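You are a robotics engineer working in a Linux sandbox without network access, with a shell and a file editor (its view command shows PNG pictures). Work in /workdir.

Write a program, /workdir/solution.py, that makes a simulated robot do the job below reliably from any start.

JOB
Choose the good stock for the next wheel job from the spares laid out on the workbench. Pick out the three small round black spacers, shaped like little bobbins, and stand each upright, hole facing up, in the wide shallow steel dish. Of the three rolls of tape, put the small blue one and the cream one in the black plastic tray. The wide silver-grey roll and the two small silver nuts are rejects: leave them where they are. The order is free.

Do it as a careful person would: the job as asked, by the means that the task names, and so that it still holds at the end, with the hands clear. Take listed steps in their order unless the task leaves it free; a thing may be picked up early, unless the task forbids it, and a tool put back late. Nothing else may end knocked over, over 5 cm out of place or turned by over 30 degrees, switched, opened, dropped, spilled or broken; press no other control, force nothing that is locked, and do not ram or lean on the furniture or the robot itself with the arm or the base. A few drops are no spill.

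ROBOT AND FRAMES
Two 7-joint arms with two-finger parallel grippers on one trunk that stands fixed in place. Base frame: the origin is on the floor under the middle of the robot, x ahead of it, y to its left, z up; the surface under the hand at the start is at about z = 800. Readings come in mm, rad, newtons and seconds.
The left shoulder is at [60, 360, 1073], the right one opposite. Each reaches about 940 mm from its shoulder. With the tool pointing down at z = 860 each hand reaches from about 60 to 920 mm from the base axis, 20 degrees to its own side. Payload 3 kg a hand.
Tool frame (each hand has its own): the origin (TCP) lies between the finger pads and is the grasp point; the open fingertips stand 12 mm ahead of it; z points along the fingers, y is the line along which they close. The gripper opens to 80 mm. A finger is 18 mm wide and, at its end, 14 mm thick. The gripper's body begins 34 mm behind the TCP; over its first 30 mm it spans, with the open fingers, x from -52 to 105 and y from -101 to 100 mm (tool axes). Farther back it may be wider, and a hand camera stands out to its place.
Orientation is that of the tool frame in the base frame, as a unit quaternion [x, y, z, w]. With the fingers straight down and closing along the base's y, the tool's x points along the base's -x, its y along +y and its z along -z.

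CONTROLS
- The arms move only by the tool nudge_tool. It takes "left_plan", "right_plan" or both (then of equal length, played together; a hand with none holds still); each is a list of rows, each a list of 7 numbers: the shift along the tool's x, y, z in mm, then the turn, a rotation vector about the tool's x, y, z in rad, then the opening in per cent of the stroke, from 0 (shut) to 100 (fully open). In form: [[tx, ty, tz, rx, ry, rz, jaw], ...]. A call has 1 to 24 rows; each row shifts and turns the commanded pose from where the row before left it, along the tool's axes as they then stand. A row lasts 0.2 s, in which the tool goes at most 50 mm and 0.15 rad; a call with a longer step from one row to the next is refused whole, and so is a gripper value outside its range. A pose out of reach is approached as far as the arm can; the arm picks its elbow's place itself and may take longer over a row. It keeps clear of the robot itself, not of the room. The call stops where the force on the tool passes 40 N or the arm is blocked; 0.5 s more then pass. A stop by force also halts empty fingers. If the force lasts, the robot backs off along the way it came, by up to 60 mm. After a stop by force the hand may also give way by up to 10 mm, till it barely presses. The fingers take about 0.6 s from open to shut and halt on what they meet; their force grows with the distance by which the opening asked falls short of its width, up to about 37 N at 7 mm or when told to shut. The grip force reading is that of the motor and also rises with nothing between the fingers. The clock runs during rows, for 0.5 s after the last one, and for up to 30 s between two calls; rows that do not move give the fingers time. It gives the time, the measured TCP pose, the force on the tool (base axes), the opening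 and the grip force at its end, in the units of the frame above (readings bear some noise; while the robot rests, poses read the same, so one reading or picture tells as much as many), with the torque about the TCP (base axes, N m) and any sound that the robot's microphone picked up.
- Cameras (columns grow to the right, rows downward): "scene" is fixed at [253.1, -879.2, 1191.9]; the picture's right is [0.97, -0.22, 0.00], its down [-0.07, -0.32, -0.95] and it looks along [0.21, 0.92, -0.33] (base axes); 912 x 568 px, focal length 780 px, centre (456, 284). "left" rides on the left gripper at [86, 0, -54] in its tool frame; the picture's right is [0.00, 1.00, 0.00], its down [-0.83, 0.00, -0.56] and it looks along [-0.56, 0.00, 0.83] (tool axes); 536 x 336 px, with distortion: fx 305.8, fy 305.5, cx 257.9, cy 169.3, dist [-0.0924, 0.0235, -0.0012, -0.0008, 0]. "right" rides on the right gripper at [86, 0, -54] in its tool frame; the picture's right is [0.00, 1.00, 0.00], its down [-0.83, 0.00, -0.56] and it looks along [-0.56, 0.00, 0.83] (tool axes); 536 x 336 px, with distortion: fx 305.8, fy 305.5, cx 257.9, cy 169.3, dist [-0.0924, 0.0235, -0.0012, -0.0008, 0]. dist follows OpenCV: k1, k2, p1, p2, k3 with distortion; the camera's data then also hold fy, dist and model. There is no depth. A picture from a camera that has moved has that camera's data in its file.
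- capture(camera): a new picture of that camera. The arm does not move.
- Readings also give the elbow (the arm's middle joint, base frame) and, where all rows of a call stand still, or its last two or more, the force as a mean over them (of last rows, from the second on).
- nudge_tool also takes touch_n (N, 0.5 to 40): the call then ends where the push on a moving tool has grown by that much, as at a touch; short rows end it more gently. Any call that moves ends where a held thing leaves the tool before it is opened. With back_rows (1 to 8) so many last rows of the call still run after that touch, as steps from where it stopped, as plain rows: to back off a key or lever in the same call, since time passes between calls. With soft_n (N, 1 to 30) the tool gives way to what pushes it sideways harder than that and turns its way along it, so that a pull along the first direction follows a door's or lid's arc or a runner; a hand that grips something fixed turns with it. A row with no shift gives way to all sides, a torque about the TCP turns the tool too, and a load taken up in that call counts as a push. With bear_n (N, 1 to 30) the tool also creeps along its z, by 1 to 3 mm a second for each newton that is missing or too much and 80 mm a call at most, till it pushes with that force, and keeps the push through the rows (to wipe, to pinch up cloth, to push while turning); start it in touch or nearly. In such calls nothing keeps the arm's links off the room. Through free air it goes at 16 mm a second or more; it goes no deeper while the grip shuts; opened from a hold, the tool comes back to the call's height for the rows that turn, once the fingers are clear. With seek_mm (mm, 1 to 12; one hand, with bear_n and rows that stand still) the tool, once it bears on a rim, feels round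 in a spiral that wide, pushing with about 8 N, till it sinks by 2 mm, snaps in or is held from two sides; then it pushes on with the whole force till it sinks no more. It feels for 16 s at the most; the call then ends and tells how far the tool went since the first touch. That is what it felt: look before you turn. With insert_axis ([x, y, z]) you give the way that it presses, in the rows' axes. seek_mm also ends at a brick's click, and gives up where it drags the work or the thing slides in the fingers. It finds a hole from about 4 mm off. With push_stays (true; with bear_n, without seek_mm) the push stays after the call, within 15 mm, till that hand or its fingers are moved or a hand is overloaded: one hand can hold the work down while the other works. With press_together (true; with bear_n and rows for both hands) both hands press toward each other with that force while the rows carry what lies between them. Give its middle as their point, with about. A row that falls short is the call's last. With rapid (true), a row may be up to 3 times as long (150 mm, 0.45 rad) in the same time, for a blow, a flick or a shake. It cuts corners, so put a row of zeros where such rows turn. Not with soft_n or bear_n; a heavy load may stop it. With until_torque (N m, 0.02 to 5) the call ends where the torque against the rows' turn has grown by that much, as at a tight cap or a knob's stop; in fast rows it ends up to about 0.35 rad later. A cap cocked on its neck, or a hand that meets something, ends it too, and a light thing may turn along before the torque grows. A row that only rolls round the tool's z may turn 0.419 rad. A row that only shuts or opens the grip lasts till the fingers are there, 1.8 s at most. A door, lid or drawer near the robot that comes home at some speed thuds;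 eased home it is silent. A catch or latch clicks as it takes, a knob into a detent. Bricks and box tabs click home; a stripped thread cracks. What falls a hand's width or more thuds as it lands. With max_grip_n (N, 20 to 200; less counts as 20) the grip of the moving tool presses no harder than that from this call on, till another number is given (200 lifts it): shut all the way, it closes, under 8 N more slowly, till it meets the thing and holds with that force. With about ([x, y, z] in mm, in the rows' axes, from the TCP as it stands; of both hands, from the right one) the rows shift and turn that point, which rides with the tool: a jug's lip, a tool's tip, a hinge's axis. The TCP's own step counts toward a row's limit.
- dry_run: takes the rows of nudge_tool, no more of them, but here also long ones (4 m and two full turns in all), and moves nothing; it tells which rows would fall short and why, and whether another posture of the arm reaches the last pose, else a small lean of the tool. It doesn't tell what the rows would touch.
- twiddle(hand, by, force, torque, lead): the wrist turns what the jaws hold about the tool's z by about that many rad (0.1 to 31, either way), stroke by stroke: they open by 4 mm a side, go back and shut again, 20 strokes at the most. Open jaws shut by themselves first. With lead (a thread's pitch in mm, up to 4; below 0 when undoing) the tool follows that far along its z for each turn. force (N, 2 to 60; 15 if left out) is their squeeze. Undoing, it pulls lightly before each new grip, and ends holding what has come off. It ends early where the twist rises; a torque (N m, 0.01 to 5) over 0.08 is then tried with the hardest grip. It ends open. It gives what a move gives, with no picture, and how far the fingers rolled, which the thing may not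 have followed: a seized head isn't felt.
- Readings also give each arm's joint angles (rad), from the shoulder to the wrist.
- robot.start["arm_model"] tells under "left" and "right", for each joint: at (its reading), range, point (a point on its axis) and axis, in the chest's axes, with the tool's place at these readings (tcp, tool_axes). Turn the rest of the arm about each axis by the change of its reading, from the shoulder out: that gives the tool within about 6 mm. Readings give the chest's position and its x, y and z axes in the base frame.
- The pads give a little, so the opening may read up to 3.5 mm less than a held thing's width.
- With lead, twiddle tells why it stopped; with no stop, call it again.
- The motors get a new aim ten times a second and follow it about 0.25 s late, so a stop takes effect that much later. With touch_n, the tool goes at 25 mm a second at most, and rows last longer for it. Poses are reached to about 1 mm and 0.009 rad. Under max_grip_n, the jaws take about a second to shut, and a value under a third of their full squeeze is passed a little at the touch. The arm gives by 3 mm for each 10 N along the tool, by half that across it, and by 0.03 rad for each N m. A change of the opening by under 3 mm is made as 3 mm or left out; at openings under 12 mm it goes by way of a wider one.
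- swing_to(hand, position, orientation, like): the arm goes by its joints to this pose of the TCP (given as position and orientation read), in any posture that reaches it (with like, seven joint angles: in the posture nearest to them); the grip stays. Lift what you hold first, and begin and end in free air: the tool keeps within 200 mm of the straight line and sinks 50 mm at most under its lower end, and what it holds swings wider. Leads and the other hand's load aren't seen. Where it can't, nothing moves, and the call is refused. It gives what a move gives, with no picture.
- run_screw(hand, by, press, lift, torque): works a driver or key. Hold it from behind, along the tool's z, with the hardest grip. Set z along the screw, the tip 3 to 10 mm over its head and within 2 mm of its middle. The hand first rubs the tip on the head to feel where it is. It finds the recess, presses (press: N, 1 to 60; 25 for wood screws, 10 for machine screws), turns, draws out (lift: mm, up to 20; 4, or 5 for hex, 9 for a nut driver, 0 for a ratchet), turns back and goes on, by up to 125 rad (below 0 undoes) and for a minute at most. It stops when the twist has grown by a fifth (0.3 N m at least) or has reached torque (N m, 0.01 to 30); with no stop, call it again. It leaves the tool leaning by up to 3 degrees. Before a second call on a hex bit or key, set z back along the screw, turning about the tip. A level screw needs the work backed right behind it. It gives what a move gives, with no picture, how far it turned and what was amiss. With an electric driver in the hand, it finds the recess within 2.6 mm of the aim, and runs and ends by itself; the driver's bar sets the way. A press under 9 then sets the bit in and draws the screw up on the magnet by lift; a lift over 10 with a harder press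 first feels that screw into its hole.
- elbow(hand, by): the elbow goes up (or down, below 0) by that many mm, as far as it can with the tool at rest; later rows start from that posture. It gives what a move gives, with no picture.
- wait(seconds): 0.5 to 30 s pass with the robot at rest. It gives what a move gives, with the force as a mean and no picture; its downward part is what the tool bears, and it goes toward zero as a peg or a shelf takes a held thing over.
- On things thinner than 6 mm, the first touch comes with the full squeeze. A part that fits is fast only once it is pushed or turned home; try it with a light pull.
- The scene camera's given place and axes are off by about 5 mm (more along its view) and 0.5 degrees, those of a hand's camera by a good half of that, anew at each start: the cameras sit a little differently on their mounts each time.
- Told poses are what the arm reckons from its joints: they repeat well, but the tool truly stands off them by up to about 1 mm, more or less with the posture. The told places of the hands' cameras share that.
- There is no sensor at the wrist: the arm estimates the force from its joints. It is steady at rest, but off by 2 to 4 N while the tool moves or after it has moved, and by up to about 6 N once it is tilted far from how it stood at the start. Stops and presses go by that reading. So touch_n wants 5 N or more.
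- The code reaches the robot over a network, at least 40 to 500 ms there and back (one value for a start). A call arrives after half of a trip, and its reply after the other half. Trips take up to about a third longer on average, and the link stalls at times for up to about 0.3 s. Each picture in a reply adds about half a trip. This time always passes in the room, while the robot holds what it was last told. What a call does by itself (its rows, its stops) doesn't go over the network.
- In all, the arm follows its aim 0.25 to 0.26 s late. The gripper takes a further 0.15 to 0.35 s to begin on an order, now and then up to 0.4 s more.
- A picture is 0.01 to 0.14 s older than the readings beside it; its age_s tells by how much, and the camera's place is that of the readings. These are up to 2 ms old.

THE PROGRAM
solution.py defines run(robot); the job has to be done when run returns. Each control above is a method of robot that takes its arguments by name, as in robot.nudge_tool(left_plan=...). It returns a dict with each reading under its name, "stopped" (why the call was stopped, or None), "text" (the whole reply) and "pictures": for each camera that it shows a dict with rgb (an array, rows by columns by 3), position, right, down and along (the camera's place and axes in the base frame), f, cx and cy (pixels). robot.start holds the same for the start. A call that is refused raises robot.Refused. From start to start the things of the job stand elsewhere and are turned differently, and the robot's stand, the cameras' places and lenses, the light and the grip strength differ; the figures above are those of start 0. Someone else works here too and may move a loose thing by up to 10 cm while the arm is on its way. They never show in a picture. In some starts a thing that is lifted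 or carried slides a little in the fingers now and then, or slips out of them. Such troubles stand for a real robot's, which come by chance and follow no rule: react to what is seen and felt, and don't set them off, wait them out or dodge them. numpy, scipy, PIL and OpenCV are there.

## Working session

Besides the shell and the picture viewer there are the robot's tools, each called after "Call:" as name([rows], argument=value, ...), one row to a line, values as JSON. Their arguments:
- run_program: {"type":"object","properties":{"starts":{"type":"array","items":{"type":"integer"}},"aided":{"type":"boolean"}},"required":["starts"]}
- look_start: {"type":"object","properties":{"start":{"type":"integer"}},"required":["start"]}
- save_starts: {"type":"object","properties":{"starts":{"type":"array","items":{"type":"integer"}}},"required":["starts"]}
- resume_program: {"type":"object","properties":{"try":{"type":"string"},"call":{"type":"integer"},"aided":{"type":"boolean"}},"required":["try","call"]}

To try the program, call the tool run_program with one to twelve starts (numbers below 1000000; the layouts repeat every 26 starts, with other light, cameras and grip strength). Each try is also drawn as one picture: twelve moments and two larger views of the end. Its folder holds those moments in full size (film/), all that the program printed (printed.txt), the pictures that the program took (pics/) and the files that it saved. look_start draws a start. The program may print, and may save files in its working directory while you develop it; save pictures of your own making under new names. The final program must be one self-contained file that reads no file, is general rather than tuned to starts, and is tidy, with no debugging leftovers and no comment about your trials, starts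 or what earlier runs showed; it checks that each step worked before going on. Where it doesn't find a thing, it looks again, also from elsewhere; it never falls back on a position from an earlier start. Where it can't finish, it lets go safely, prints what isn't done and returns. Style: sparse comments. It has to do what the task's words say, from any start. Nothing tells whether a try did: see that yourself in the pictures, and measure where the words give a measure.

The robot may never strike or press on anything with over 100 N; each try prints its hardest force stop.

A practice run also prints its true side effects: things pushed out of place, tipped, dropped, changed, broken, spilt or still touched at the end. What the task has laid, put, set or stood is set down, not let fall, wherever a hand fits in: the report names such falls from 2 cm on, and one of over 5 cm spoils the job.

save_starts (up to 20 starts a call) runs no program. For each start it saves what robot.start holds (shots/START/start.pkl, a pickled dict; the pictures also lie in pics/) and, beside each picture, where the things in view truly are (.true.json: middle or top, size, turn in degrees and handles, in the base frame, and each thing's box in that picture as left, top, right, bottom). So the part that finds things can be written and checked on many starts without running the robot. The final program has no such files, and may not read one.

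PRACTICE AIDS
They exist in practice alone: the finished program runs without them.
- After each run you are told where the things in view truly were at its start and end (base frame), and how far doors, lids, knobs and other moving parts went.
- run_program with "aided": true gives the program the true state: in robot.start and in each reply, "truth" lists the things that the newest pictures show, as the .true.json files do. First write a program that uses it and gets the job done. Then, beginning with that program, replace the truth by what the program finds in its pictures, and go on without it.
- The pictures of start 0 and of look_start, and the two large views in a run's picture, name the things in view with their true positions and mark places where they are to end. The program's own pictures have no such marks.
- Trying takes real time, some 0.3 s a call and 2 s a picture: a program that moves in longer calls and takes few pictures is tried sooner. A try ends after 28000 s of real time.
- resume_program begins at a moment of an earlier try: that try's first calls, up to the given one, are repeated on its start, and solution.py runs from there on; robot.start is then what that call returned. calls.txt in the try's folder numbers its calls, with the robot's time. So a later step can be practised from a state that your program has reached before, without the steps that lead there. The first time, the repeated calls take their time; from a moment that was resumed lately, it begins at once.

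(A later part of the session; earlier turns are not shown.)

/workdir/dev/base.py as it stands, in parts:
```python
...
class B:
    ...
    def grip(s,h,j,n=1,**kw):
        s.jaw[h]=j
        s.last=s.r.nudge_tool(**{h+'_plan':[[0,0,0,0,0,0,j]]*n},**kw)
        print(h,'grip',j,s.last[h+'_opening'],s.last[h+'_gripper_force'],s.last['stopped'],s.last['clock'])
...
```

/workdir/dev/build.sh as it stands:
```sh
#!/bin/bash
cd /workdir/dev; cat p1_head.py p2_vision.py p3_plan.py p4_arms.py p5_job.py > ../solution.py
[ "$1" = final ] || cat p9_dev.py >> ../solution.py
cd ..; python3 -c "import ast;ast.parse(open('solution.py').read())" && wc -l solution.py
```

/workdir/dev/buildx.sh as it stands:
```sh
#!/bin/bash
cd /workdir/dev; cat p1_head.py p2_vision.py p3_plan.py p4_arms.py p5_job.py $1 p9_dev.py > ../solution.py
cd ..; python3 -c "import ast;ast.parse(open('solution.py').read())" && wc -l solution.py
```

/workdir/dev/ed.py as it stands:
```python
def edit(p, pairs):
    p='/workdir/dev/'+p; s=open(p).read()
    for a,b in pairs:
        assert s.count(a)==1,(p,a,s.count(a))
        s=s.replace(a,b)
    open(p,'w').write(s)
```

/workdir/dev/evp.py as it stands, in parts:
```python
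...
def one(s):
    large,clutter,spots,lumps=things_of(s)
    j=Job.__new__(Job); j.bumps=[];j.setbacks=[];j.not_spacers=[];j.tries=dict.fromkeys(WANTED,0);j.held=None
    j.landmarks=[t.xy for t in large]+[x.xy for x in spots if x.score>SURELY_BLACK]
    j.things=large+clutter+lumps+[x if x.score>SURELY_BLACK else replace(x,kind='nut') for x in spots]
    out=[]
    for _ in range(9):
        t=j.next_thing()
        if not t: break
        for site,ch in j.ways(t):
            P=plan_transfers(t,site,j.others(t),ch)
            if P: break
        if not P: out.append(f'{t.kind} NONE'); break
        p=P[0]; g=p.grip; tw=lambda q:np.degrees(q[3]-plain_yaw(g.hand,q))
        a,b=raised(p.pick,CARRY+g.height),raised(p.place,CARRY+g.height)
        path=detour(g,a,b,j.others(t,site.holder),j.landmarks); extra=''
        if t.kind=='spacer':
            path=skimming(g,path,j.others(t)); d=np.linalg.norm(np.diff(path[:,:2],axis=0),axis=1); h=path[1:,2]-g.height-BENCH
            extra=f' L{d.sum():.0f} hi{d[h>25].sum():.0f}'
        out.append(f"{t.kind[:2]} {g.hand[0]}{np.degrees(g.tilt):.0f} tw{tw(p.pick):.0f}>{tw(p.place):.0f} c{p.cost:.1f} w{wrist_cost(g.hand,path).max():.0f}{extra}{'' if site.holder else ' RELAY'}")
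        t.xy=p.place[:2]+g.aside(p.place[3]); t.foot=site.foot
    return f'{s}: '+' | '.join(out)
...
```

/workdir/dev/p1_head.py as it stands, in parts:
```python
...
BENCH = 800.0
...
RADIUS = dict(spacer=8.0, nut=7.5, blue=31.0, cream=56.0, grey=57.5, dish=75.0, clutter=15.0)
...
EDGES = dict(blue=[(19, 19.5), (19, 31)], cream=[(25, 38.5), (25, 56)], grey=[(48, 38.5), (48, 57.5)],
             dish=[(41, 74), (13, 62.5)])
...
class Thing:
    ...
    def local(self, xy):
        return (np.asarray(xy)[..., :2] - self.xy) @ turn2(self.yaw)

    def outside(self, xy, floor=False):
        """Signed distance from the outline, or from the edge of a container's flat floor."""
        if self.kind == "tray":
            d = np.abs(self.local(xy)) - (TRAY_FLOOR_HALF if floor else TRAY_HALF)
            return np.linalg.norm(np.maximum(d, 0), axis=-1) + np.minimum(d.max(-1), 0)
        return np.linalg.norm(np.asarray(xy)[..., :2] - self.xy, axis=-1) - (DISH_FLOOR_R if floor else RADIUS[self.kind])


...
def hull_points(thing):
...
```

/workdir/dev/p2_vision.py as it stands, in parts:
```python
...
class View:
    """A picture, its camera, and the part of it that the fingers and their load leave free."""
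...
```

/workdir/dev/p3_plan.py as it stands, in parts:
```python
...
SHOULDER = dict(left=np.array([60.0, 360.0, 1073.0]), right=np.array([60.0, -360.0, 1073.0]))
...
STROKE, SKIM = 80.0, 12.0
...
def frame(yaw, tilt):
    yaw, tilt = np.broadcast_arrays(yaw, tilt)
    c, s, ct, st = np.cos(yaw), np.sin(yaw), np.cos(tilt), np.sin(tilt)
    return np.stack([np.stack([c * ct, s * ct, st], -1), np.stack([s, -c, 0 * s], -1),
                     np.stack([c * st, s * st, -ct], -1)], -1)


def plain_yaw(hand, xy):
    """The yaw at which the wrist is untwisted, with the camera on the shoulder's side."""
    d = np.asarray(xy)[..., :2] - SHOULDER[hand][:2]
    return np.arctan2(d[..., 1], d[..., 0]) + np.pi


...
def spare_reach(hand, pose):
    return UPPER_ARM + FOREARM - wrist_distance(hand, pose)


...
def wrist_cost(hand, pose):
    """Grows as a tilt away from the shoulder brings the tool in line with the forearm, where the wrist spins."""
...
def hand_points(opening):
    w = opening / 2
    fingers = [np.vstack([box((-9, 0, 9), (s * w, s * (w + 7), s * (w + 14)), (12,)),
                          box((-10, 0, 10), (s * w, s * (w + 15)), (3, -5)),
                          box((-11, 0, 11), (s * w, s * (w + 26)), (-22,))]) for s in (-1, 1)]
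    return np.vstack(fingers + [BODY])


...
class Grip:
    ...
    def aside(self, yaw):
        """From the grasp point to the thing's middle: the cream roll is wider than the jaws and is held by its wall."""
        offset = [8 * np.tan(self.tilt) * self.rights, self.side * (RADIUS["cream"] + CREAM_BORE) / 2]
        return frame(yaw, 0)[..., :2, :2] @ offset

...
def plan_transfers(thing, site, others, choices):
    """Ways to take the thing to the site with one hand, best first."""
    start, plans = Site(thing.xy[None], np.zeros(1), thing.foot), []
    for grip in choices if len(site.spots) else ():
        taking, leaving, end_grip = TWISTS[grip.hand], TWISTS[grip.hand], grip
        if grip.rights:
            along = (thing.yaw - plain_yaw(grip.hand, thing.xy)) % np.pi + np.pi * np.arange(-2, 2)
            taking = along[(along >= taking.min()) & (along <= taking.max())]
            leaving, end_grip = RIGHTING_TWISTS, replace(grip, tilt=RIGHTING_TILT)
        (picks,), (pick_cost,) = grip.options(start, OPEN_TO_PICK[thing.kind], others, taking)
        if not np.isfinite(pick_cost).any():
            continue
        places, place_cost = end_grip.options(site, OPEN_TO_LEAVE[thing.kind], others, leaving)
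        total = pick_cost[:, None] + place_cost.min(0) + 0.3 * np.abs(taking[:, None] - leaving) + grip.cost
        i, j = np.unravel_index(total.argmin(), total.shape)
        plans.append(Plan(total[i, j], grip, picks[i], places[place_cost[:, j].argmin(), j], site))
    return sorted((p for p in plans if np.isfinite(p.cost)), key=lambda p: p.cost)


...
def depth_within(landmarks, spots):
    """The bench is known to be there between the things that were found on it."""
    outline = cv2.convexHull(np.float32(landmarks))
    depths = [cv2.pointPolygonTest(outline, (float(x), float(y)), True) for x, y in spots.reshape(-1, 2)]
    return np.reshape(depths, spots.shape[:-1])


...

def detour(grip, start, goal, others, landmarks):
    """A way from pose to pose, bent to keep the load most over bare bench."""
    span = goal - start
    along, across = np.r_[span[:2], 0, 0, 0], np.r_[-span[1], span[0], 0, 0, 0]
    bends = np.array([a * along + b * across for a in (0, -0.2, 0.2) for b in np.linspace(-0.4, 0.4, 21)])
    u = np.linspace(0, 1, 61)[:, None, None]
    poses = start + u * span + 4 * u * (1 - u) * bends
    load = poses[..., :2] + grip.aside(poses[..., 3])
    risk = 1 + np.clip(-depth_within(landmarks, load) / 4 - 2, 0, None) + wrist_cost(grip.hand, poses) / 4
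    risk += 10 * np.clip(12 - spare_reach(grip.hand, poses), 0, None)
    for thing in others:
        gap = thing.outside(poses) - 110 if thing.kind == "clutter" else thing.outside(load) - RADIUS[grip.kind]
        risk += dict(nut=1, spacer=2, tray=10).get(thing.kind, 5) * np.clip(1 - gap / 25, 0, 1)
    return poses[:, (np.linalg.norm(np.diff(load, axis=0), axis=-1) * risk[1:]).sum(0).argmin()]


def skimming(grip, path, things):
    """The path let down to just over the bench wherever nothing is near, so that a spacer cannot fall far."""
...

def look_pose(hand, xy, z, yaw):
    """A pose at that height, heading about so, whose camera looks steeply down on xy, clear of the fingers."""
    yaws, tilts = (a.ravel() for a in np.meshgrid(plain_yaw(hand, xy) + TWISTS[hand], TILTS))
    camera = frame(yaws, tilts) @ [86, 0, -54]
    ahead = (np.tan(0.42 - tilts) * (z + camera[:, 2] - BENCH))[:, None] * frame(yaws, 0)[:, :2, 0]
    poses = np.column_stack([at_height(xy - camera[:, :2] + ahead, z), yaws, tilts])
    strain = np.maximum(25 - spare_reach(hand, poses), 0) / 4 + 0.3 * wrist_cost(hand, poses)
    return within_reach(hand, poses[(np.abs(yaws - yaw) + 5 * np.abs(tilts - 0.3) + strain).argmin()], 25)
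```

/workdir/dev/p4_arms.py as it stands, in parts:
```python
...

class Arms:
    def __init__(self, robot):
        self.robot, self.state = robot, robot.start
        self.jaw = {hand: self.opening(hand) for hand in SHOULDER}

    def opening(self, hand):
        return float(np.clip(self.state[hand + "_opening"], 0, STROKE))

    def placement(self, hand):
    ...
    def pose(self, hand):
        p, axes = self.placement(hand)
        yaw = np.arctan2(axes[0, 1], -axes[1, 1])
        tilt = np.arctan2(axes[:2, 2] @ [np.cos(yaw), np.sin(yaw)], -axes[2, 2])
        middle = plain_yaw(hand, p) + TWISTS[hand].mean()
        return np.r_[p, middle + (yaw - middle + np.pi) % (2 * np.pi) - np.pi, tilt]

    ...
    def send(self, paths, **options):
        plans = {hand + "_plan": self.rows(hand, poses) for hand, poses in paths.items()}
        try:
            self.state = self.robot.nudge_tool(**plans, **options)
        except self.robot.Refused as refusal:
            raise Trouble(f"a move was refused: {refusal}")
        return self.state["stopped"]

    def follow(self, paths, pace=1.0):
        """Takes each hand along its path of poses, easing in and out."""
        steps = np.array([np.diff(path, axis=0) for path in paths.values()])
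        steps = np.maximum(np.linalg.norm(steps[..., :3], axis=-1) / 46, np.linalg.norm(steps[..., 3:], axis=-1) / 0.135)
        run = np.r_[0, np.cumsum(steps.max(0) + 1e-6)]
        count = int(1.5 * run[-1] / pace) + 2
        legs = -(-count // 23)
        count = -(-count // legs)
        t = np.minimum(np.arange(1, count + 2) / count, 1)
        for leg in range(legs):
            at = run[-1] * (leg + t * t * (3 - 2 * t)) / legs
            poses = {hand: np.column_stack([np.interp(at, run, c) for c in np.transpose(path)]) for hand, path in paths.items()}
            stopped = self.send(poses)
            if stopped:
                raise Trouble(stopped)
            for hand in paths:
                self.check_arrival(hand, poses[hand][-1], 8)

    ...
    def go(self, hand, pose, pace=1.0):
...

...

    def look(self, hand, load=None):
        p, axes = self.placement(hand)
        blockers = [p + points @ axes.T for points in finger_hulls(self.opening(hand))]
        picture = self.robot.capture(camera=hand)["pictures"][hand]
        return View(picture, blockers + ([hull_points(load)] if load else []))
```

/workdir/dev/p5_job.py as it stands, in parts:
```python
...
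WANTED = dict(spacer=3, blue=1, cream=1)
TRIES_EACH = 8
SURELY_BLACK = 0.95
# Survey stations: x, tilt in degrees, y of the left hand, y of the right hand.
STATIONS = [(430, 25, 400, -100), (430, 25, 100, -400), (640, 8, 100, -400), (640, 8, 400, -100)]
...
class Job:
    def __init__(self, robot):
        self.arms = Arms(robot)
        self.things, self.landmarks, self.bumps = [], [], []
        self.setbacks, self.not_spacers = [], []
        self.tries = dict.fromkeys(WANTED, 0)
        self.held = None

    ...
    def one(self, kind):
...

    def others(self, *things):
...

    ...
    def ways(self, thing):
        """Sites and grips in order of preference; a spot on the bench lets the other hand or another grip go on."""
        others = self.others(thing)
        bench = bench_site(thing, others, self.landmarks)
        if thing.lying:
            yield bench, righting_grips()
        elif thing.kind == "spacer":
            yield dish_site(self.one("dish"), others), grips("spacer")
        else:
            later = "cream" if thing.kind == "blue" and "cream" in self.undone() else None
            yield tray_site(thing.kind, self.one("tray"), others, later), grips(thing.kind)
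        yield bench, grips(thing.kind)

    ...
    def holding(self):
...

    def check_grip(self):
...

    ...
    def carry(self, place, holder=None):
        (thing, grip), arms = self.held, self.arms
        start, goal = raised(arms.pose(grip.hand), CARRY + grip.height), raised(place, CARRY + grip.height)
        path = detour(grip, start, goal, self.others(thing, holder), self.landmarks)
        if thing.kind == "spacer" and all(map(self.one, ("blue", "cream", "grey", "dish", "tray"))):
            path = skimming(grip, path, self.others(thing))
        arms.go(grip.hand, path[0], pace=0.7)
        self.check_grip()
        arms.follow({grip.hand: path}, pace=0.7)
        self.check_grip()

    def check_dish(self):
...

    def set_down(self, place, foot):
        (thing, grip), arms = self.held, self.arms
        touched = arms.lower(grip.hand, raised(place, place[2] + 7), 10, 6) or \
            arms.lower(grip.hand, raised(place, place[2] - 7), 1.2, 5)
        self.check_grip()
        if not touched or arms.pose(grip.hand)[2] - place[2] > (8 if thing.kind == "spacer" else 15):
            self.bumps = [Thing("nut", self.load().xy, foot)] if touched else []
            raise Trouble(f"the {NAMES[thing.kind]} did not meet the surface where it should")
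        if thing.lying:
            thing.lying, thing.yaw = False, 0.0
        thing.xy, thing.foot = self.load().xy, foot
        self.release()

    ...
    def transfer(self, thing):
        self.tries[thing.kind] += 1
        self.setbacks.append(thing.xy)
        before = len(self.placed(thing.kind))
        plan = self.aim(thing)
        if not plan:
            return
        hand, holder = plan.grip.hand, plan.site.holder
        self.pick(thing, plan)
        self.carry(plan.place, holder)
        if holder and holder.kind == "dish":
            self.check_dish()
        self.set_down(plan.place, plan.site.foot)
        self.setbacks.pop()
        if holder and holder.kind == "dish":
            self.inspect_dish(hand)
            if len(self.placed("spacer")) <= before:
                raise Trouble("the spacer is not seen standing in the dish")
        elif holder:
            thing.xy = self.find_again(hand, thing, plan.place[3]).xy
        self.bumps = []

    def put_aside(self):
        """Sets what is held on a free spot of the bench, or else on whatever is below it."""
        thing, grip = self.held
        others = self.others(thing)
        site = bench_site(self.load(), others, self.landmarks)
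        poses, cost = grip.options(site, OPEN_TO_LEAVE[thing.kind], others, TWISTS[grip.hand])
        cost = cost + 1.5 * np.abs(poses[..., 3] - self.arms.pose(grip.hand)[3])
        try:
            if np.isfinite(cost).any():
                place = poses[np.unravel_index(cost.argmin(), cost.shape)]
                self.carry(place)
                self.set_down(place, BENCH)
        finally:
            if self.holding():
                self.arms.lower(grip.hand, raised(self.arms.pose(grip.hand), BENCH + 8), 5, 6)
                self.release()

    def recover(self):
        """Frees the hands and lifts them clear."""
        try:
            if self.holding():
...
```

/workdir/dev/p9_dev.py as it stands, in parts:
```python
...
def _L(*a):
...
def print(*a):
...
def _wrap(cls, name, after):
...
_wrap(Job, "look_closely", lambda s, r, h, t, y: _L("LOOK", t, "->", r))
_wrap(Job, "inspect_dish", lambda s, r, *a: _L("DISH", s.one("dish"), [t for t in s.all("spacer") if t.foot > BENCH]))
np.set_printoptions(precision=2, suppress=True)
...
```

```bash
cd /workdir; cat >> dev/ed.py <<'EOF'
def between(p,a,b):
    s=open('/workdir/dev/'+p).read(); return s[s.index(a):s.index(b)]
EOF
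cat > /tmp/e4.py <<'EOF'
exec(open('/workdir/dev/ed.py').read())
edit('p3_plan.py',[
(between('p3_plan.py','def detour(','def look_pose('),
'''def skim_heights(grip, paths, things):
    """Heights for paths [step, path] that keep the load just over the bench wherever nothing is near."""
    points = hand_points(2 * RADIUS["spacer"]) @ np.swapaxes(frame(paths[..., 3], paths[..., 4]), -1, -2)
    least = np.full(paths.shape[:2], BENCH + SKIM + grip.height)
    for thing in things:
        by = thing.outside(paths) < 150
        near = thing.outside(paths[by][:, None, :2] + points[by][..., :2]) < 18
        least[by] = np.maximum(least[by], np.where(near, thing.top + 10 - points[by][..., 2], 0).max(-1))
    run = np.cumsum(np.linalg.norm(np.diff(paths, axis=0, prepend=paths[:1]) * [1, 1, 0, 50, 50], axis=-1), 0)
    return (np.minimum(least, paths[..., 2]) - 1.3 * np.abs(run[:, None] - run)).max(1)


def carry_path(grip, start, goal, others, holder, landmarks):
    """A way that stays over bare bench where it can; a spacer is also kept low, as a fall may topple it."""
    span = goal - start
    along, across = np.r_[span[:2], 0, 0, 0], np.r_[-span[1], span[0], 0, 0, 0]
    bends = np.array([a * along + b * across for a in (0, -0.2, 0.2) for b in np.linspace(-0.4, 0.4, 21)])
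    u = np.linspace(0, 1, 81)[:, None, None]
    paths = start + u * span + 4 * u * (1 - u) * bends
    load = paths[..., :2] + grip.aside(paths[..., 3])
    risk = 1 + np.clip(-depth_within(landmarks, load) / 4 - 2, 0, None) + wrist_cost(grip.hand, paths) / 4
    risk += 10 * np.clip(12 - spare_reach(grip.hand, paths), 0, None)
    for thing in others:
        if thing is not holder:
            gap = thing.outside(paths) - 110 if thing.kind == "clutter" else thing.outside(load) - RADIUS[grip.kind]
            risk += dict(nut=1, spacer=2, tray=10).get(thing.kind, 5) * np.clip(1 - gap / 25, 0, 1)
    if grip.kind == "spacer" and {t.kind for t in others} >= {*EDGES, "tray"}:
        paths[..., 2] = skim_heights(grip, paths, others)
        risk += ((paths[..., 2] - grip.height - BENCH - SKIM) / 14) ** 2
    return paths[:, (np.linalg.norm(np.diff(load, axis=0), axis=-1) * risk[1:]).sum(0).argmin()]


'''),
('''            along = (thing.yaw - plain_yaw(grip.hand, thing.xy)) % np.pi + np.pi * np.arange(-2, 2)
            taking = along[(along >= taking.min()) & (along <= taking.max())]
''','''            along = (thing.yaw - plain_yaw(grip.hand, thing.xy)) % np.pi + np.pi * np.arange(-2, 2)
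            taking = along[(along > taking.min() - 0.3) & (along < taking.max() + 0.3)]
'''),
('''        if not np.isfinite(pick_cost).any():
            continue
''','''        if not np.isfinite(pick_cost).any():
            continue
        if grip.rights:
            # The end on the camera's side comes up, and that should be the one that was on top before.
            pick_cost += 15 * (np.cos(picks[:, 3] - thing.yaw) < 0)
'''),
])
edit('p4_arms.py',[
('''        self.jaw = {hand: self.opening(hand) for hand in SHOULDER}
''','''        self.jaw = {hand: self.opening(hand) for hand in SHOULDER}
        self.trails = {}
'''),
('''        try:
            self.state = self.robot.nudge_tool(**plans, **options)
''','''        self.trails.update(paths)
        try:
            self.state = self.robot.nudge_tool(**plans, **options)
'''),
('''    def follow(self''','''    def before_stop(self, hand):
        """Where the hand was when its last move was told to stop, which takes effect about two rows later."""
        trail = self.trails[hand]
        at = np.arange(0, len(trail), 0.1)
        row = at[np.linalg.norm(resampled(trail, range(len(trail)), at)[:, :3] - self.pose(hand)[:3], axis=1).argmin()]
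        return resampled(trail, range(len(trail)), [row - 1.8])[0]

    def follow(self'''),
('{hand: np.column_stack([np.interp(at, run, c) for c in np.transpose(path)]) for hand, path in paths.items()}','{hand: resampled(path, run, at) for hand, path in paths.items()}'),
('class Arms:','def resampled(path, run, at):\n    return np.column_stack([np.interp(at, run, column) for column in path.T])\n\n\nclass Arms:'),
('''    def look(self, hand, load=None):''','''    def look(self, hand):'''),
('''        picture = self.robot.capture(camera=hand)["pictures"][hand]
        return View(picture, blockers + ([hull_points(load)] if load else []))''','''        return View(self.robot.capture(camera=hand)["pictures"][hand], blockers)'''),
])
edit('p5_job.py',[
(between('p5_job.py','        path = detour(','    def set_down('),
'''        path = carry_path(grip, start, goal, self.others(thing), holder, self.landmarks)
        arms.go(grip.hand, path[0], CARRY_PACE)
        self.check_grip()
        arms.follow({grip.hand: path}, CARRY_PACE)
        self.check_grip()

'''),
('''        if holder and holder.kind == "dish":
            self.check_dish()
''',''),
('TRIES_EACH = 8\n','TRIES_EACH = 8\nCARRY_PACE = 0.75\n'),
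('self.setbacks, self.not_spacers = [], []','self.setbacks, self.not_spacers, self.falls = [], [], []'),
('''        if thing.lying:
            yield bench''','''        if thing.lying:
            # A toppled spacer's top points away from where it came down.
            fall = min(self.falls, key=thing.outside, default=thing.xy)
            thing.yaw += np.pi * (thing.local(fall)[0] > 0)
            yield bench'''),
('''            if self.holding():
                self.put_aside()
        except Trouble as trouble:
            print(f"While letting go: {trouble}")
''','''            if self.holding():
                self.put_aside()
        except Trouble as trouble:
            print(f"While letting go: {trouble}")
        if self.held and self.held[0].kind == "spacer":
            self.falls.append(self.arms.before_stop(self.held[1].hand)[:2])
'''),
])
edit('p9_dev.py',[('''_wrap(Job, "inspect_dish"''','''_wrap(Arms, "before_stop", lambda s, r, h: _L("PRINT fall", r))\n_wrap(Job, "inspect_dish"''')])
s=open('/workdir/dev/evp.py').read()
s=s.replace("path=detour(g,a,b,j.others(t,site.holder),j.landmarks); extra=''","t0=time.process_time(); path=carry_path(g,a,b,j.others(t),site.holder,j.landmarks); t0=time.process_time()-t0; extra=''").replace("path=skimming(g,path,j.others(t)); ","").replace("hi{d[h>25].sum():.0f}'","hi{d[(h>25)&(j.one('dish').outside(path[1:])>-20)].sum():.0f} {t0:.1f}s'").replace("j.held=None","j.held=None;j.falls=[]").replace("Pool(4)","Pool(2)")
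open('/workdir/dev/evp.py','w').write(s)
EOF
python3 /tmp/e4.py && time python3 dev/evp.py
```

```text
0: sp r0 tw40>40 c0.4 w0 L297 hi68 0.1s | sp r0 tw0>0 c0.7 w0 L312 hi81 0.2s | sp r0 tw-70>-70 c0.8 w0 L823 hi288 0.2s | bl l0 tw0>0 c0.0 w0 | cr l8 tw-34>-37 c0.4 w0
1: sp r25 tw100>180 c3.1 w1 L475 hi71 0.1s | sp r25 tw120>180 c6.7 w2 L529 hi70 0.1s | sp r25 tw100>180 c8.9 w3 L700 hi72 0.1s | bl l30 tw-180>-180 c3.9 w1 | cr l0 tw5>4 c0.0 w0
2: sp r15 tw100>170 c1.9 w0 L359 hi66 0.1s | sp r20 tw110>180 c2.8 w1 L680 hi82 0.1s | sp r20 tw150>180 c3.9 w0 L328 hi74 0.1s | bl l15 tw-150>-150 c1.3 w0 | cr l0 tw6>4 c0.0 w0
3: sp l25 tw-90>-170 c3.5 w1 L953 hi174 0.2s | sp r8 tw170>100 c1.9 w0 L680 hi77 0.2s | sp r0 tw-10>30 c1.2 w0 L391 hi68 0.2s | bl l0 tw0>0 c0.0 w0 | cr l0 tw-35>-37 c0.2 w0
4: sp r20 tw30>150 c2.9 w0 L451 hi56 0.1s | sp r30 tw50>130 c7.4 w0 L529 hi66 0.1s | sp r15 tw170>170 c2.1 w0 L180 hi77 0.1s | bl l0 tw0>0 c0.0 w0 | cr l0 tw9>5 c0.0 w0
5: sp r20 tw180>110 c8.1 w0 L107 hi71 0.1s | sp r8 tw40>40 c1.4 w0 L528 hi75 0.1s | sp r8 tw140>140 c1.2 w0 L633 hi79 0.1s | bl l0 tw-10>-10 c0.1 w0 | cr l0 tw8>4 c0.0 w0
6: sp r20 tw90>180 c2.4 w0 L623 hi251 0.1s | sp r25 tw120>180 c3.8 w0 L755 hi148 0.1s | sp r25 tw80>180 c6.1 w0 L508 hi105 0.1s | bl l8 tw-170>-170 c1.2 w0 | cr l0 tw-5>-4 c0.0 w0
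7: sp r0 tw30>30 c0.3 w0 L562 hi75 0.1s | sp r8 tw110>110 c0.9 w0 L295 hi66 0.2s | sp r20 tw140>20 c2.4 w0 L244 hi67 0.1s | bl r25 tw170>170 c3.5 w0 | cr l0 tw6>4 c0.0 w0
8: sp r15 tw20>180 c2.3 w0 L803 hi198 0.1s | sp r25 tw10>180 c3.2 w0 L486 hi63 0.1s | sp r20 tw120>180 c3.9 w1 L449 hi67 0.1s | bl l0 tw0>0 c0.0 w0 | cr l8 tw-14>-27 c0.3 w0
9: sp r8 tw180>180 c1.6 w0 L328 hi82 0.1s | sp r20 tw170>170 c2.2 w0 L245 hi77 0.1s | sp r25 tw120>140 c3.1 w0 L727 hi81 0.1s | bl l0 tw0>0 c0.0 w0 | cr l0 tw-7>-4 c0.0 w0
10: sp r0 tw-30>-30 c0.3 w0 L187 hi67 0.1s | sp r0 tw30>40 c0.4 w0 L342 hi73 0.1s | sp r0 tw0>0 c0.4 w0 L538 hi74 0.1s | bl l0 tw30>30 c0.2 w0 | cr l0 tw7>4 c0.0 w0
11: sp r20 tw150>180 c2.4 w5 L692 hi73 0.1s | sp l25 tw-180>-110 c4.1 w0 L268 hi0 0.1s RELAY | sp r25 tw100>180 c3.5 w0 L508 hi83 0.1s | sp r25 tw170>180 c5.0 w0 L219 hi77 0.1s | bl l0 tw0>0 c0.0 w0 | cr l0 tw7>4 c0.0 w0
real	0m51.466s
user	1m36.065s
sys	0m1.636s
```

```bash
cd /workdir; bash dev/build.sh
```

```text
1144 solution.py
```

Call:
run_program(starts=[9,30,31,12,36,26,29,28], aided=true)

```text
start 9: the program ran to its end; ended at 504 s after 242 calls; force stops 0; side effects: none; picture: runs/012_start9/film.png
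truly, at the start (base frame, mm): hub spacer middle [536.0, 152.0, 805.0], turned 172.0 degrees; dish top [884.0, -399.0, 814.0], turned -74.0 degrees; hub spacer middle [778.0, -89.0, 805.0], turned 75.0 degrees; hub spacer middle [828.0, -139.0, 805.0], turned 152.0 degrees; insulating tape middle [676.0, -1.0, 809.0], turned -69.0 degrees; tray top [789.0, 393.0, 804.0], turned 141.0 degrees; masking tape middle [388.0, 168.0, 812.0], turned -155.0 degrees; duct tape middle [581.0, -167.0, 824.0], turned -148.0 degrees; spare eight mm nut middle [611.0, 89.0, 803.0], turned -114.0 degrees; spare eight mm nut middle [583.0, 28.0, 803.0], turned -173.0 degrees; parts tray middle [789.0, 393.0, 820.0], turned 141.0 degrees; parts dish middle [884.0, -399.0, 821.0], turned -74.0 degrees
truly, at the end (base frame, mm): hub spacer middle [890.0, -376.0, 819.0], turned 101.0 degrees; dish top [884.0, -399.0, 814.0], turned -74.0 degrees; hub spacer middle [854.0, -395.0, 819.0], turned 53.0 degrees; hub spacer middle [871.0, -423.0, 819.0], turned 134.0 degrees; insulating tape middle [824.0, 354.0, 813.0], turned -40.0 degrees; tray top [789.0, 393.0, 804.0], turned 141.0 degrees; masking tape middle [813.0, 463.0, 816.0], turned -127.0 degrees; duct tape middle [581.0, -167.0, 824.0], turned -148.0 degrees; spare eight mm nut middle [611.0, 89.0, 803.0], turned -114.0 degrees; spare eight mm nut middle [583.0, 28.0, 803.0], turned -173.0 degrees
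row 16 (right hand): SLIP / the spacer did not meet the surface where it should / row 5 (left hand): SLIP / Done.

start 30: the program ran to its end; ended at 379 s after 205 calls; force stops 0; side effects: none; picture: runs/012_start30/film.png
truly, at the start (base frame, mm): hub spacer middle [502.0, 85.0, 805.0], turned -62.0 degrees; dish top [858.0, -218.0, 814.0], turned -124.0 degrees; hub spacer middle [481.0, 118.0, 805.0], turned -1.0 degrees; hub spacer middle [759.0, -46.0, 805.0], turned 57.0 degrees; insulating tape middle [538.0, -82.0, 809.0], turned 116.0 degrees; tray top [644.0, 420.0, 804.0], turned 0.0 degrees; masking tape middle [282.0, 151.0, 812.0], turned -39.0 degrees; duct tape middle [400.0, 17.0, 824.0], turned -77.0 degrees; spare eight mm nut middle [566.0, 172.0, 803.0], turned -82.0 degrees; spare eight mm nut middle [441.0, 148.0, 803.0], turned 58.0 degrees; parts tray middle [644.0, 420.0, 820.0], turned 0.0 degrees; parts dish middle [858.0, -218.0, 821.0], turned -124.0 degrees
truly, at the end (base frame, mm): hub spacer middle [829.0, -222.0, 819.0], turned 13.0 degrees; dish top [858.0, -218.0, 814.0], turned -124.0 degrees; hub spacer middle [857.0, -194.0, 819.0], turned 69.0 degrees; hub spacer middle [865.0, -238.0, 819.0], turned 42.0 degrees; insulating tape middle [601.0, 350.0, 813.0], turned -166.0 degrees; tray top [644.0, 420.0, 804.0], turned 0.0 degrees; masking tape middle [623.0, 469.0, 816.0], turned 11.0 degrees; duct tape middle [400.0, 17.0, 824.0], turned -77.0 degrees; spare eight mm nut middle [566.0, 172.0, 803.0], turned -82.0 degrees; spare eight mm nut middle [441.0, 148.0, 803.0], turned 58.0 degrees
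truly, parts that move: degreaser spray trigger turns from 0 (shut) to 20 (open) degrees: -0 at the start, -0 to -0 on the way, -0 at the end
row 5 (left hand): SLIP / row 8 (left hand): SLIP / Done.

start 31: the program ran to its end; ended at 273 s after 130 calls; force stops 0; side effects: none; picture: runs/012_start31/film.png
truly, at the start (base frame, mm): hub spacer middle [528.0, 278.0, 805.0], turned 22.0 degrees; dish top [826.0, -252.0, 814.0], turned 12.0 degrees; hub spacer middle [448.0, 79.0, 805.0], turned -28.0 degrees; hub spacer middle [882.0, -131.0, 805.0], turned -174.0 degrees; insulating tape middle [558.0, -190.0, 809.0], turned -98.0 degrees; tray top [797.0, 361.0, 804.0], turned -78.0 degrees; masking tape middle [353.0, 163.0, 812.0], turned -53.0 degrees; duct tape middle [615.0, -47.0, 824.0], turned 129.0 degrees; spare eight mm nut middle [461.0, -13.0, 803.0], turned 30.0 degrees; spare eight mm nut middle [916.0, 78.0, 803.0], turned -179.0 degrees; parts dish middle [826.0, -252.0, 821.0], turned 12.0 degrees; parts tray middle [797.0, 361.0, 820.0], turned -78.0 degrees
truly, at the end (base frame, mm): hub spacer middle [834.0, -225.0, 819.0], turned -10.0 degrees; dish top [826.0, -252.0, 814.0], turned 12.0 degrees; hub spacer middle [806.0, -257.0, 819.0], turned -76.0 degrees; hub spacer middle [843.0, -268.0, 819.0], turned 157.0 degrees; insulating tape middle [752.0, 313.0, 813.0], turned -56.0 degrees; tray top [797.0, 361.0, 804.0], turned -78.0 degrees; masking tape middle [826.0, 385.0, 816.0], turned -13.0 degrees; duct tape middle [615.0, -47.0, 824.0], turned 129.0 degrees; spare eight mm nut middle [461.0, -13.0, 803.0], turned 30.0 degrees; spare eight mm nut middle [916.0, 78.0, 803.0], turned -179.0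 degrees
truly, parts that move: degreaser spray trigger turns from 0 (shut) to 20 (open) degrees: -0 at the start, -0 to -0 on the way, -0 at the end
Done.

start 12: the program ran to its end; ended at 329 s after 147 calls; force stops 0; side effects: none; picture: runs/012_start12/film.png
truly, at the start (base frame, mm): hub spacer middle [581.0, 131.0, 805.0], turned -48.0 degrees; dish top [897.0, -306.0, 814.0], turned -36.0 degrees; hub spacer middle [871.0, -99.0, 805.0], turned 41.0 degrees; hub spacer middle [845.0, -130.0, 805.0], turned -164.0 degrees; insulating tape middle [739.0, -277.0, 809.0], turned -138.0 degrees; tray top [980.0, 294.0, 804.0], turned -55.0 degrees; masking tape middle [358.0, 32.0, 812.0], turned -37.0 degrees; duct tape middle [638.0, 30.0, 824.0], turned 66.0 degrees; spare eight mm nut middle [520.0, 75.0, 803.0], turned 108.0 degrees; spare eight mm nut middle [558.0, -79.0, 803.0], turned -52.0 degrees; parts dish middle [897.0, -306.0, 821.0], turned -36.0 degrees
truly, at the end (base frame, mm): hub spacer middle [899.0, -324.0, 819.0], turned 52.0 degrees; dish top [897.0, -306.0, 814.0], turned -36.0 degrees; hub spacer middle [894.0, -284.0, 819.0], turned 28.0 degrees; hub spacer middle [867.0, -307.0, 819.0], turned -175.0 degrees; insulating tape middle [881.0, 285.0, 813.0], turned -152.0 degrees; tray top [980.0, 294.0, 804.0], turned -55.0 degrees; masking tape middle [944.0, 216.0, 816.0], turned -72.0 degrees; duct tape middle [638.0, 30.0, 824.0], turned 66.0 degrees; spare eight mm nut middle [520.0, 75.0, 803.0], turned 108.0 degrees; spare eight mm nut middle [558.0, -79.0, 803.0], turned -52.0 degrees
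truly, parts that move: pump key slides from 0 (shut) to 2 (open) mm: -0 at the start, -0 to -0 on the way, -0 at the end; degreaser spray trigger turns from 0 (shut) to 20 (open) degrees: -0 at the start, -0 to -0 on the way, -0 at the end; tyre valve turns from 0 (shut) to 8 (open) degrees: 0 at the start, 0 to 0 on the way, 0 at the end
Done.

start 36: the program ran to its end; ended at 239 s after 126 calls; force stops 0; side effects: none; picture: runs/012_start36/film.png
truly, at the start (base frame, mm): hub spacer middle [612.0, 91.0, 805.0], turned -48.0 degrees; dish top [737.0, -233.0, 814.0], turned 125.0 degrees; hub spacer middle [393.0, 185.0, 805.0], turned -36.0 degrees; hub spacer middle [600.0, -144.0, 805.0], turned -51.0 degrees; insulating tape middle [546.0, -100.0, 809.0], turned 134.0 degrees; tray top [715.0, 303.0, 804.0], turned 129.0 degrees; masking tape middle [307.0, 70.0, 812.0], turned 34.0 degrees; duct tape middle [442.0, -38.0, 824.0], turned -51.0 degrees; spare eight mm nut middle [405.0, 83.0, 803.0], turned 7.0 degrees; spare eight mm nut middle [593.0, -50.0, 803.0], turned 164.0 degrees; parts dish middle [737.0, -233.0, 821.0], turned 125.0 degrees; parts tray middle [715.0, 303.0, 820.0], turned 129.0 degrees
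truly, at the end (base frame, mm): hub spacer middle [714.0, -237.0, 819.0], turned -77.0 degrees; dish top [737.0, -233.0, 814.0], turned 125.0 degrees; hub spacer middle [754.0, -256.0, 819.0], turned -87.0 degrees; hub spacer middle [745.0, -209.0, 819.0], turned -60.0 degrees; insulating tape middle [803.0, 336.0, 813.0], turned 175.0 degrees; tray top [715.0, 303.0, 804.0], turned 129.0 degrees; masking tape middle [716.0, 275.0, 816.0], turned 79.0 degrees; duct tape middle [442.0, -38.0, 824.0], turned -51.0 degrees; spare eight mm nut middle [405.0, 83.0, 803.0], turned 7.0 degrees; spare eight mm nut middle [593.0, -50.0, 803.0], turned 164.0 degrees
Done.

start 26: the program ran to its end; ended at 404 s after 184 calls; force stops 2, the hardest at 69 N; side effects: none; picture: runs/012_start26/film.png
truly, at the start (base frame, mm): hub spacer middle [339.0, 227.0, 805.0], turned -152.0 degrees; dish top [517.0, -343.0, 814.0], turned -75.0 degrees; hub spacer middle [542.0, -36.0, 805.0], turned -107.0 degrees; hub spacer middle [398.0, -112.0, 805.0], turned -127.0 degrees; insulating tape middle [557.0, 55.0, 809.0], turned 65.0 degrees; tray top [809.0, 244.0, 804.0], turned 167.0 degrees; masking tape middle [428.0, 289.0, 812.0], turned -170.0 degrees; duct tape middle [415.0, 128.0, 824.0], turned 104.0 degrees; spare eight mm nut middle [598.0, 319.0, 803.0], turned 116.0 degrees; spare eight mm nut middle [509.0, -83.0, 803.0], turned -176.0 degrees; parts dish middle [517.0, -343.0, 821.0], turned -75.0 degrees; parts tray middle [809.0, 244.0, 820.0], turned 167.0 degrees; wooden chock middle [727.0, -509.0, 838.0], turned -94.0 degrees
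truly, at the end (base frame, mm): hub spacer middle [528.0, -369.0, 819.0], turned 138.0 degrees; dish top [517.0, -343.0, 814.0], turned -75.0 degrees; hub spacer middle [493.0, -344.0, 819.0], turned -139.0 degrees; hub spacer middle [529.0, -319.0, 819.0], turned -158.0 degrees; insulating tape middle [809.0, 202.0, 813.0], turned 86.0 degrees; tray top [809.0, 244.0, 804.0], turned 167.0 degrees; masking tape middle [818.0, 306.0, 816.0], turned -161.0 degrees; duct tape middle [415.0, 128.0, 824.0], turned 104.0 degrees; spare eight mm nut middle [598.0, 319.0, 803.0], turned 116.0 degrees; parts dish middle [517.0, -343.0, 821.0], turned -75.0 degrees
row 10 (right hand): the force on the tool passed its limit  / While letting go: row 3 (right hand): the force on the tool  / no spacer where one was expected / Done.

start 29: the program ran to its end; ended at 331 s after 157 calls; force stops 0; side effects: none; picture: runs/012_start29/film.png
truly, at the start (base frame, mm): hub spacer middle [443.0, 445.0, 805.0], turned -2.0 degrees; dish top [468.0, -396.0, 814.0], turned -156.0 degrees; hub spacer middle [577.0, 249.0, 805.0], turned 129.0 degrees; hub spacer middle [586.0, -1.0, 805.0], turned -12.0 degrees; insulating tape middle [461.0, -123.0, 809.0], turned -89.0 degrees; tray top [840.0, 288.0, 804.0], turned 159.0 degrees; masking tape middle [466.0, 274.0, 812.0], turned 162.0 degrees; duct tape middle [456.0, 58.0, 824.0], turned 95.0 degrees; spare eight mm nut middle [571.0, 376.0, 803.0], turned 31.0 degrees; spare eight mm nut middle [495.0, -39.0, 803.0], turned -141.0 degrees; parts dish middle [468.0, -396.0, 821.0], turned -156.0 degrees; parts tray middle [840.0, 288.0, 820.0], turned 159.0 degrees
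truly, at the end (base frame, mm): hub spacer middle [443.0, -394.0, 819.0], turned -138.0 degrees; dish top [468.0, -396.0, 814.0], turned -156.0 degrees; hub spacer middle [483.0, -381.0, 819.0], turned 17.0 degrees; hub spacer middle [477.0, -420.0, 819.0], turned -55.0 degrees; insulating tape middle [829.0, 362.0, 813.0], turned -39.0 degrees; tray top [840.0, 288.0, 804.0], turned 159.0 degrees; masking tape middle [813.0, 240.0, 816.0], turned 163.0 degrees; duct tape middle [456.0, 58.0, 824.0], turned 95.0 degrees; spare eight mm nut middle [571.0, 376.0, 803.0], turned 31.0 degrees; spare eight mm nut middle [495.0, -39.0, 803.0], turned -141.0 degrees; parts dish middle [468.0, -396.0, 821.0], turned -156.0 degrees
truly, parts that move: freehub body turns from 0 (shut) to 360 (open) degrees: 0 at the start, 0 to 0 on the way, 0 at the end
row 13 (left hand): SLIP / Done.

start 28: the program ran to its end; ended at 397 s after 195 calls; force stops 0; side effects: none; picture: runs/012_start28/film.png
truly, at the start (base frame, mm): hub spacer middle [513.0, 87.0, 805.0], turned 48.0 degrees; dish top [899.0, -432.0, 814.0], turned 104.0 degrees; hub spacer middle [641.0, -152.0, 805.0], turned 156.0 degrees; hub spacer middle [768.0, -122.0, 805.0], turned 17.0 degrees; insulating tape middle [594.0, -251.0, 809.0], turned 152.0 degrees; tray top [783.0, 314.0, 804.0], turned -33.0 degrees; masking tape middle [405.0, 74.0, 812.0], turned 49.0 degrees; duct tape middle [534.0, -74.0, 824.0], turned 103.0 degrees; spare eight mm nut middle [684.0, -52.0, 803.0], turned 62.0 degrees; spare eight mm nut middle [912.0, -58.0, 803.0], turned 107.0 degrees; parts tray middle [783.0, 314.0, 820.0], turned -33.0 degrees
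truly, at the end (base frame, mm): hub spacer middle [894.0, -408.0, 819.0], turned 80.0 degrees; dish top [899.0, -432.0, 814.0], turned 104.0 degrees; hub spacer middle [867.0, -428.0, 819.0], turned -81.0 degrees; hub spacer middle [894.0, -453.0, 819.0], turned 12.0 degrees; insulating tape middle [859.0, 365.0, 813.0], turned -160.0 degrees; tray top [783.0, 314.0, 804.0], turned -33.0 degrees; masking tape middle [794.0, 288.0, 816.0], turned 87.0 degrees; duct tape middle [534.0, -74.0, 824.0], turned 103.0 degrees; spare eight mm nut middle [684.0, -52.0, 803.0], turned 62.0 degrees; spare eight mm nut middle [912.0, -58.0, 803.0], turned 107.0 degrees
truly, parts that move: degreaser spray trigger turns from 0 (shut) to 20 (open) degrees: -0 at the start, -0 to -0 on the way, -0 at the end
row 5 (right hand): SLIP / the fingers missed the spacer / Done.
```

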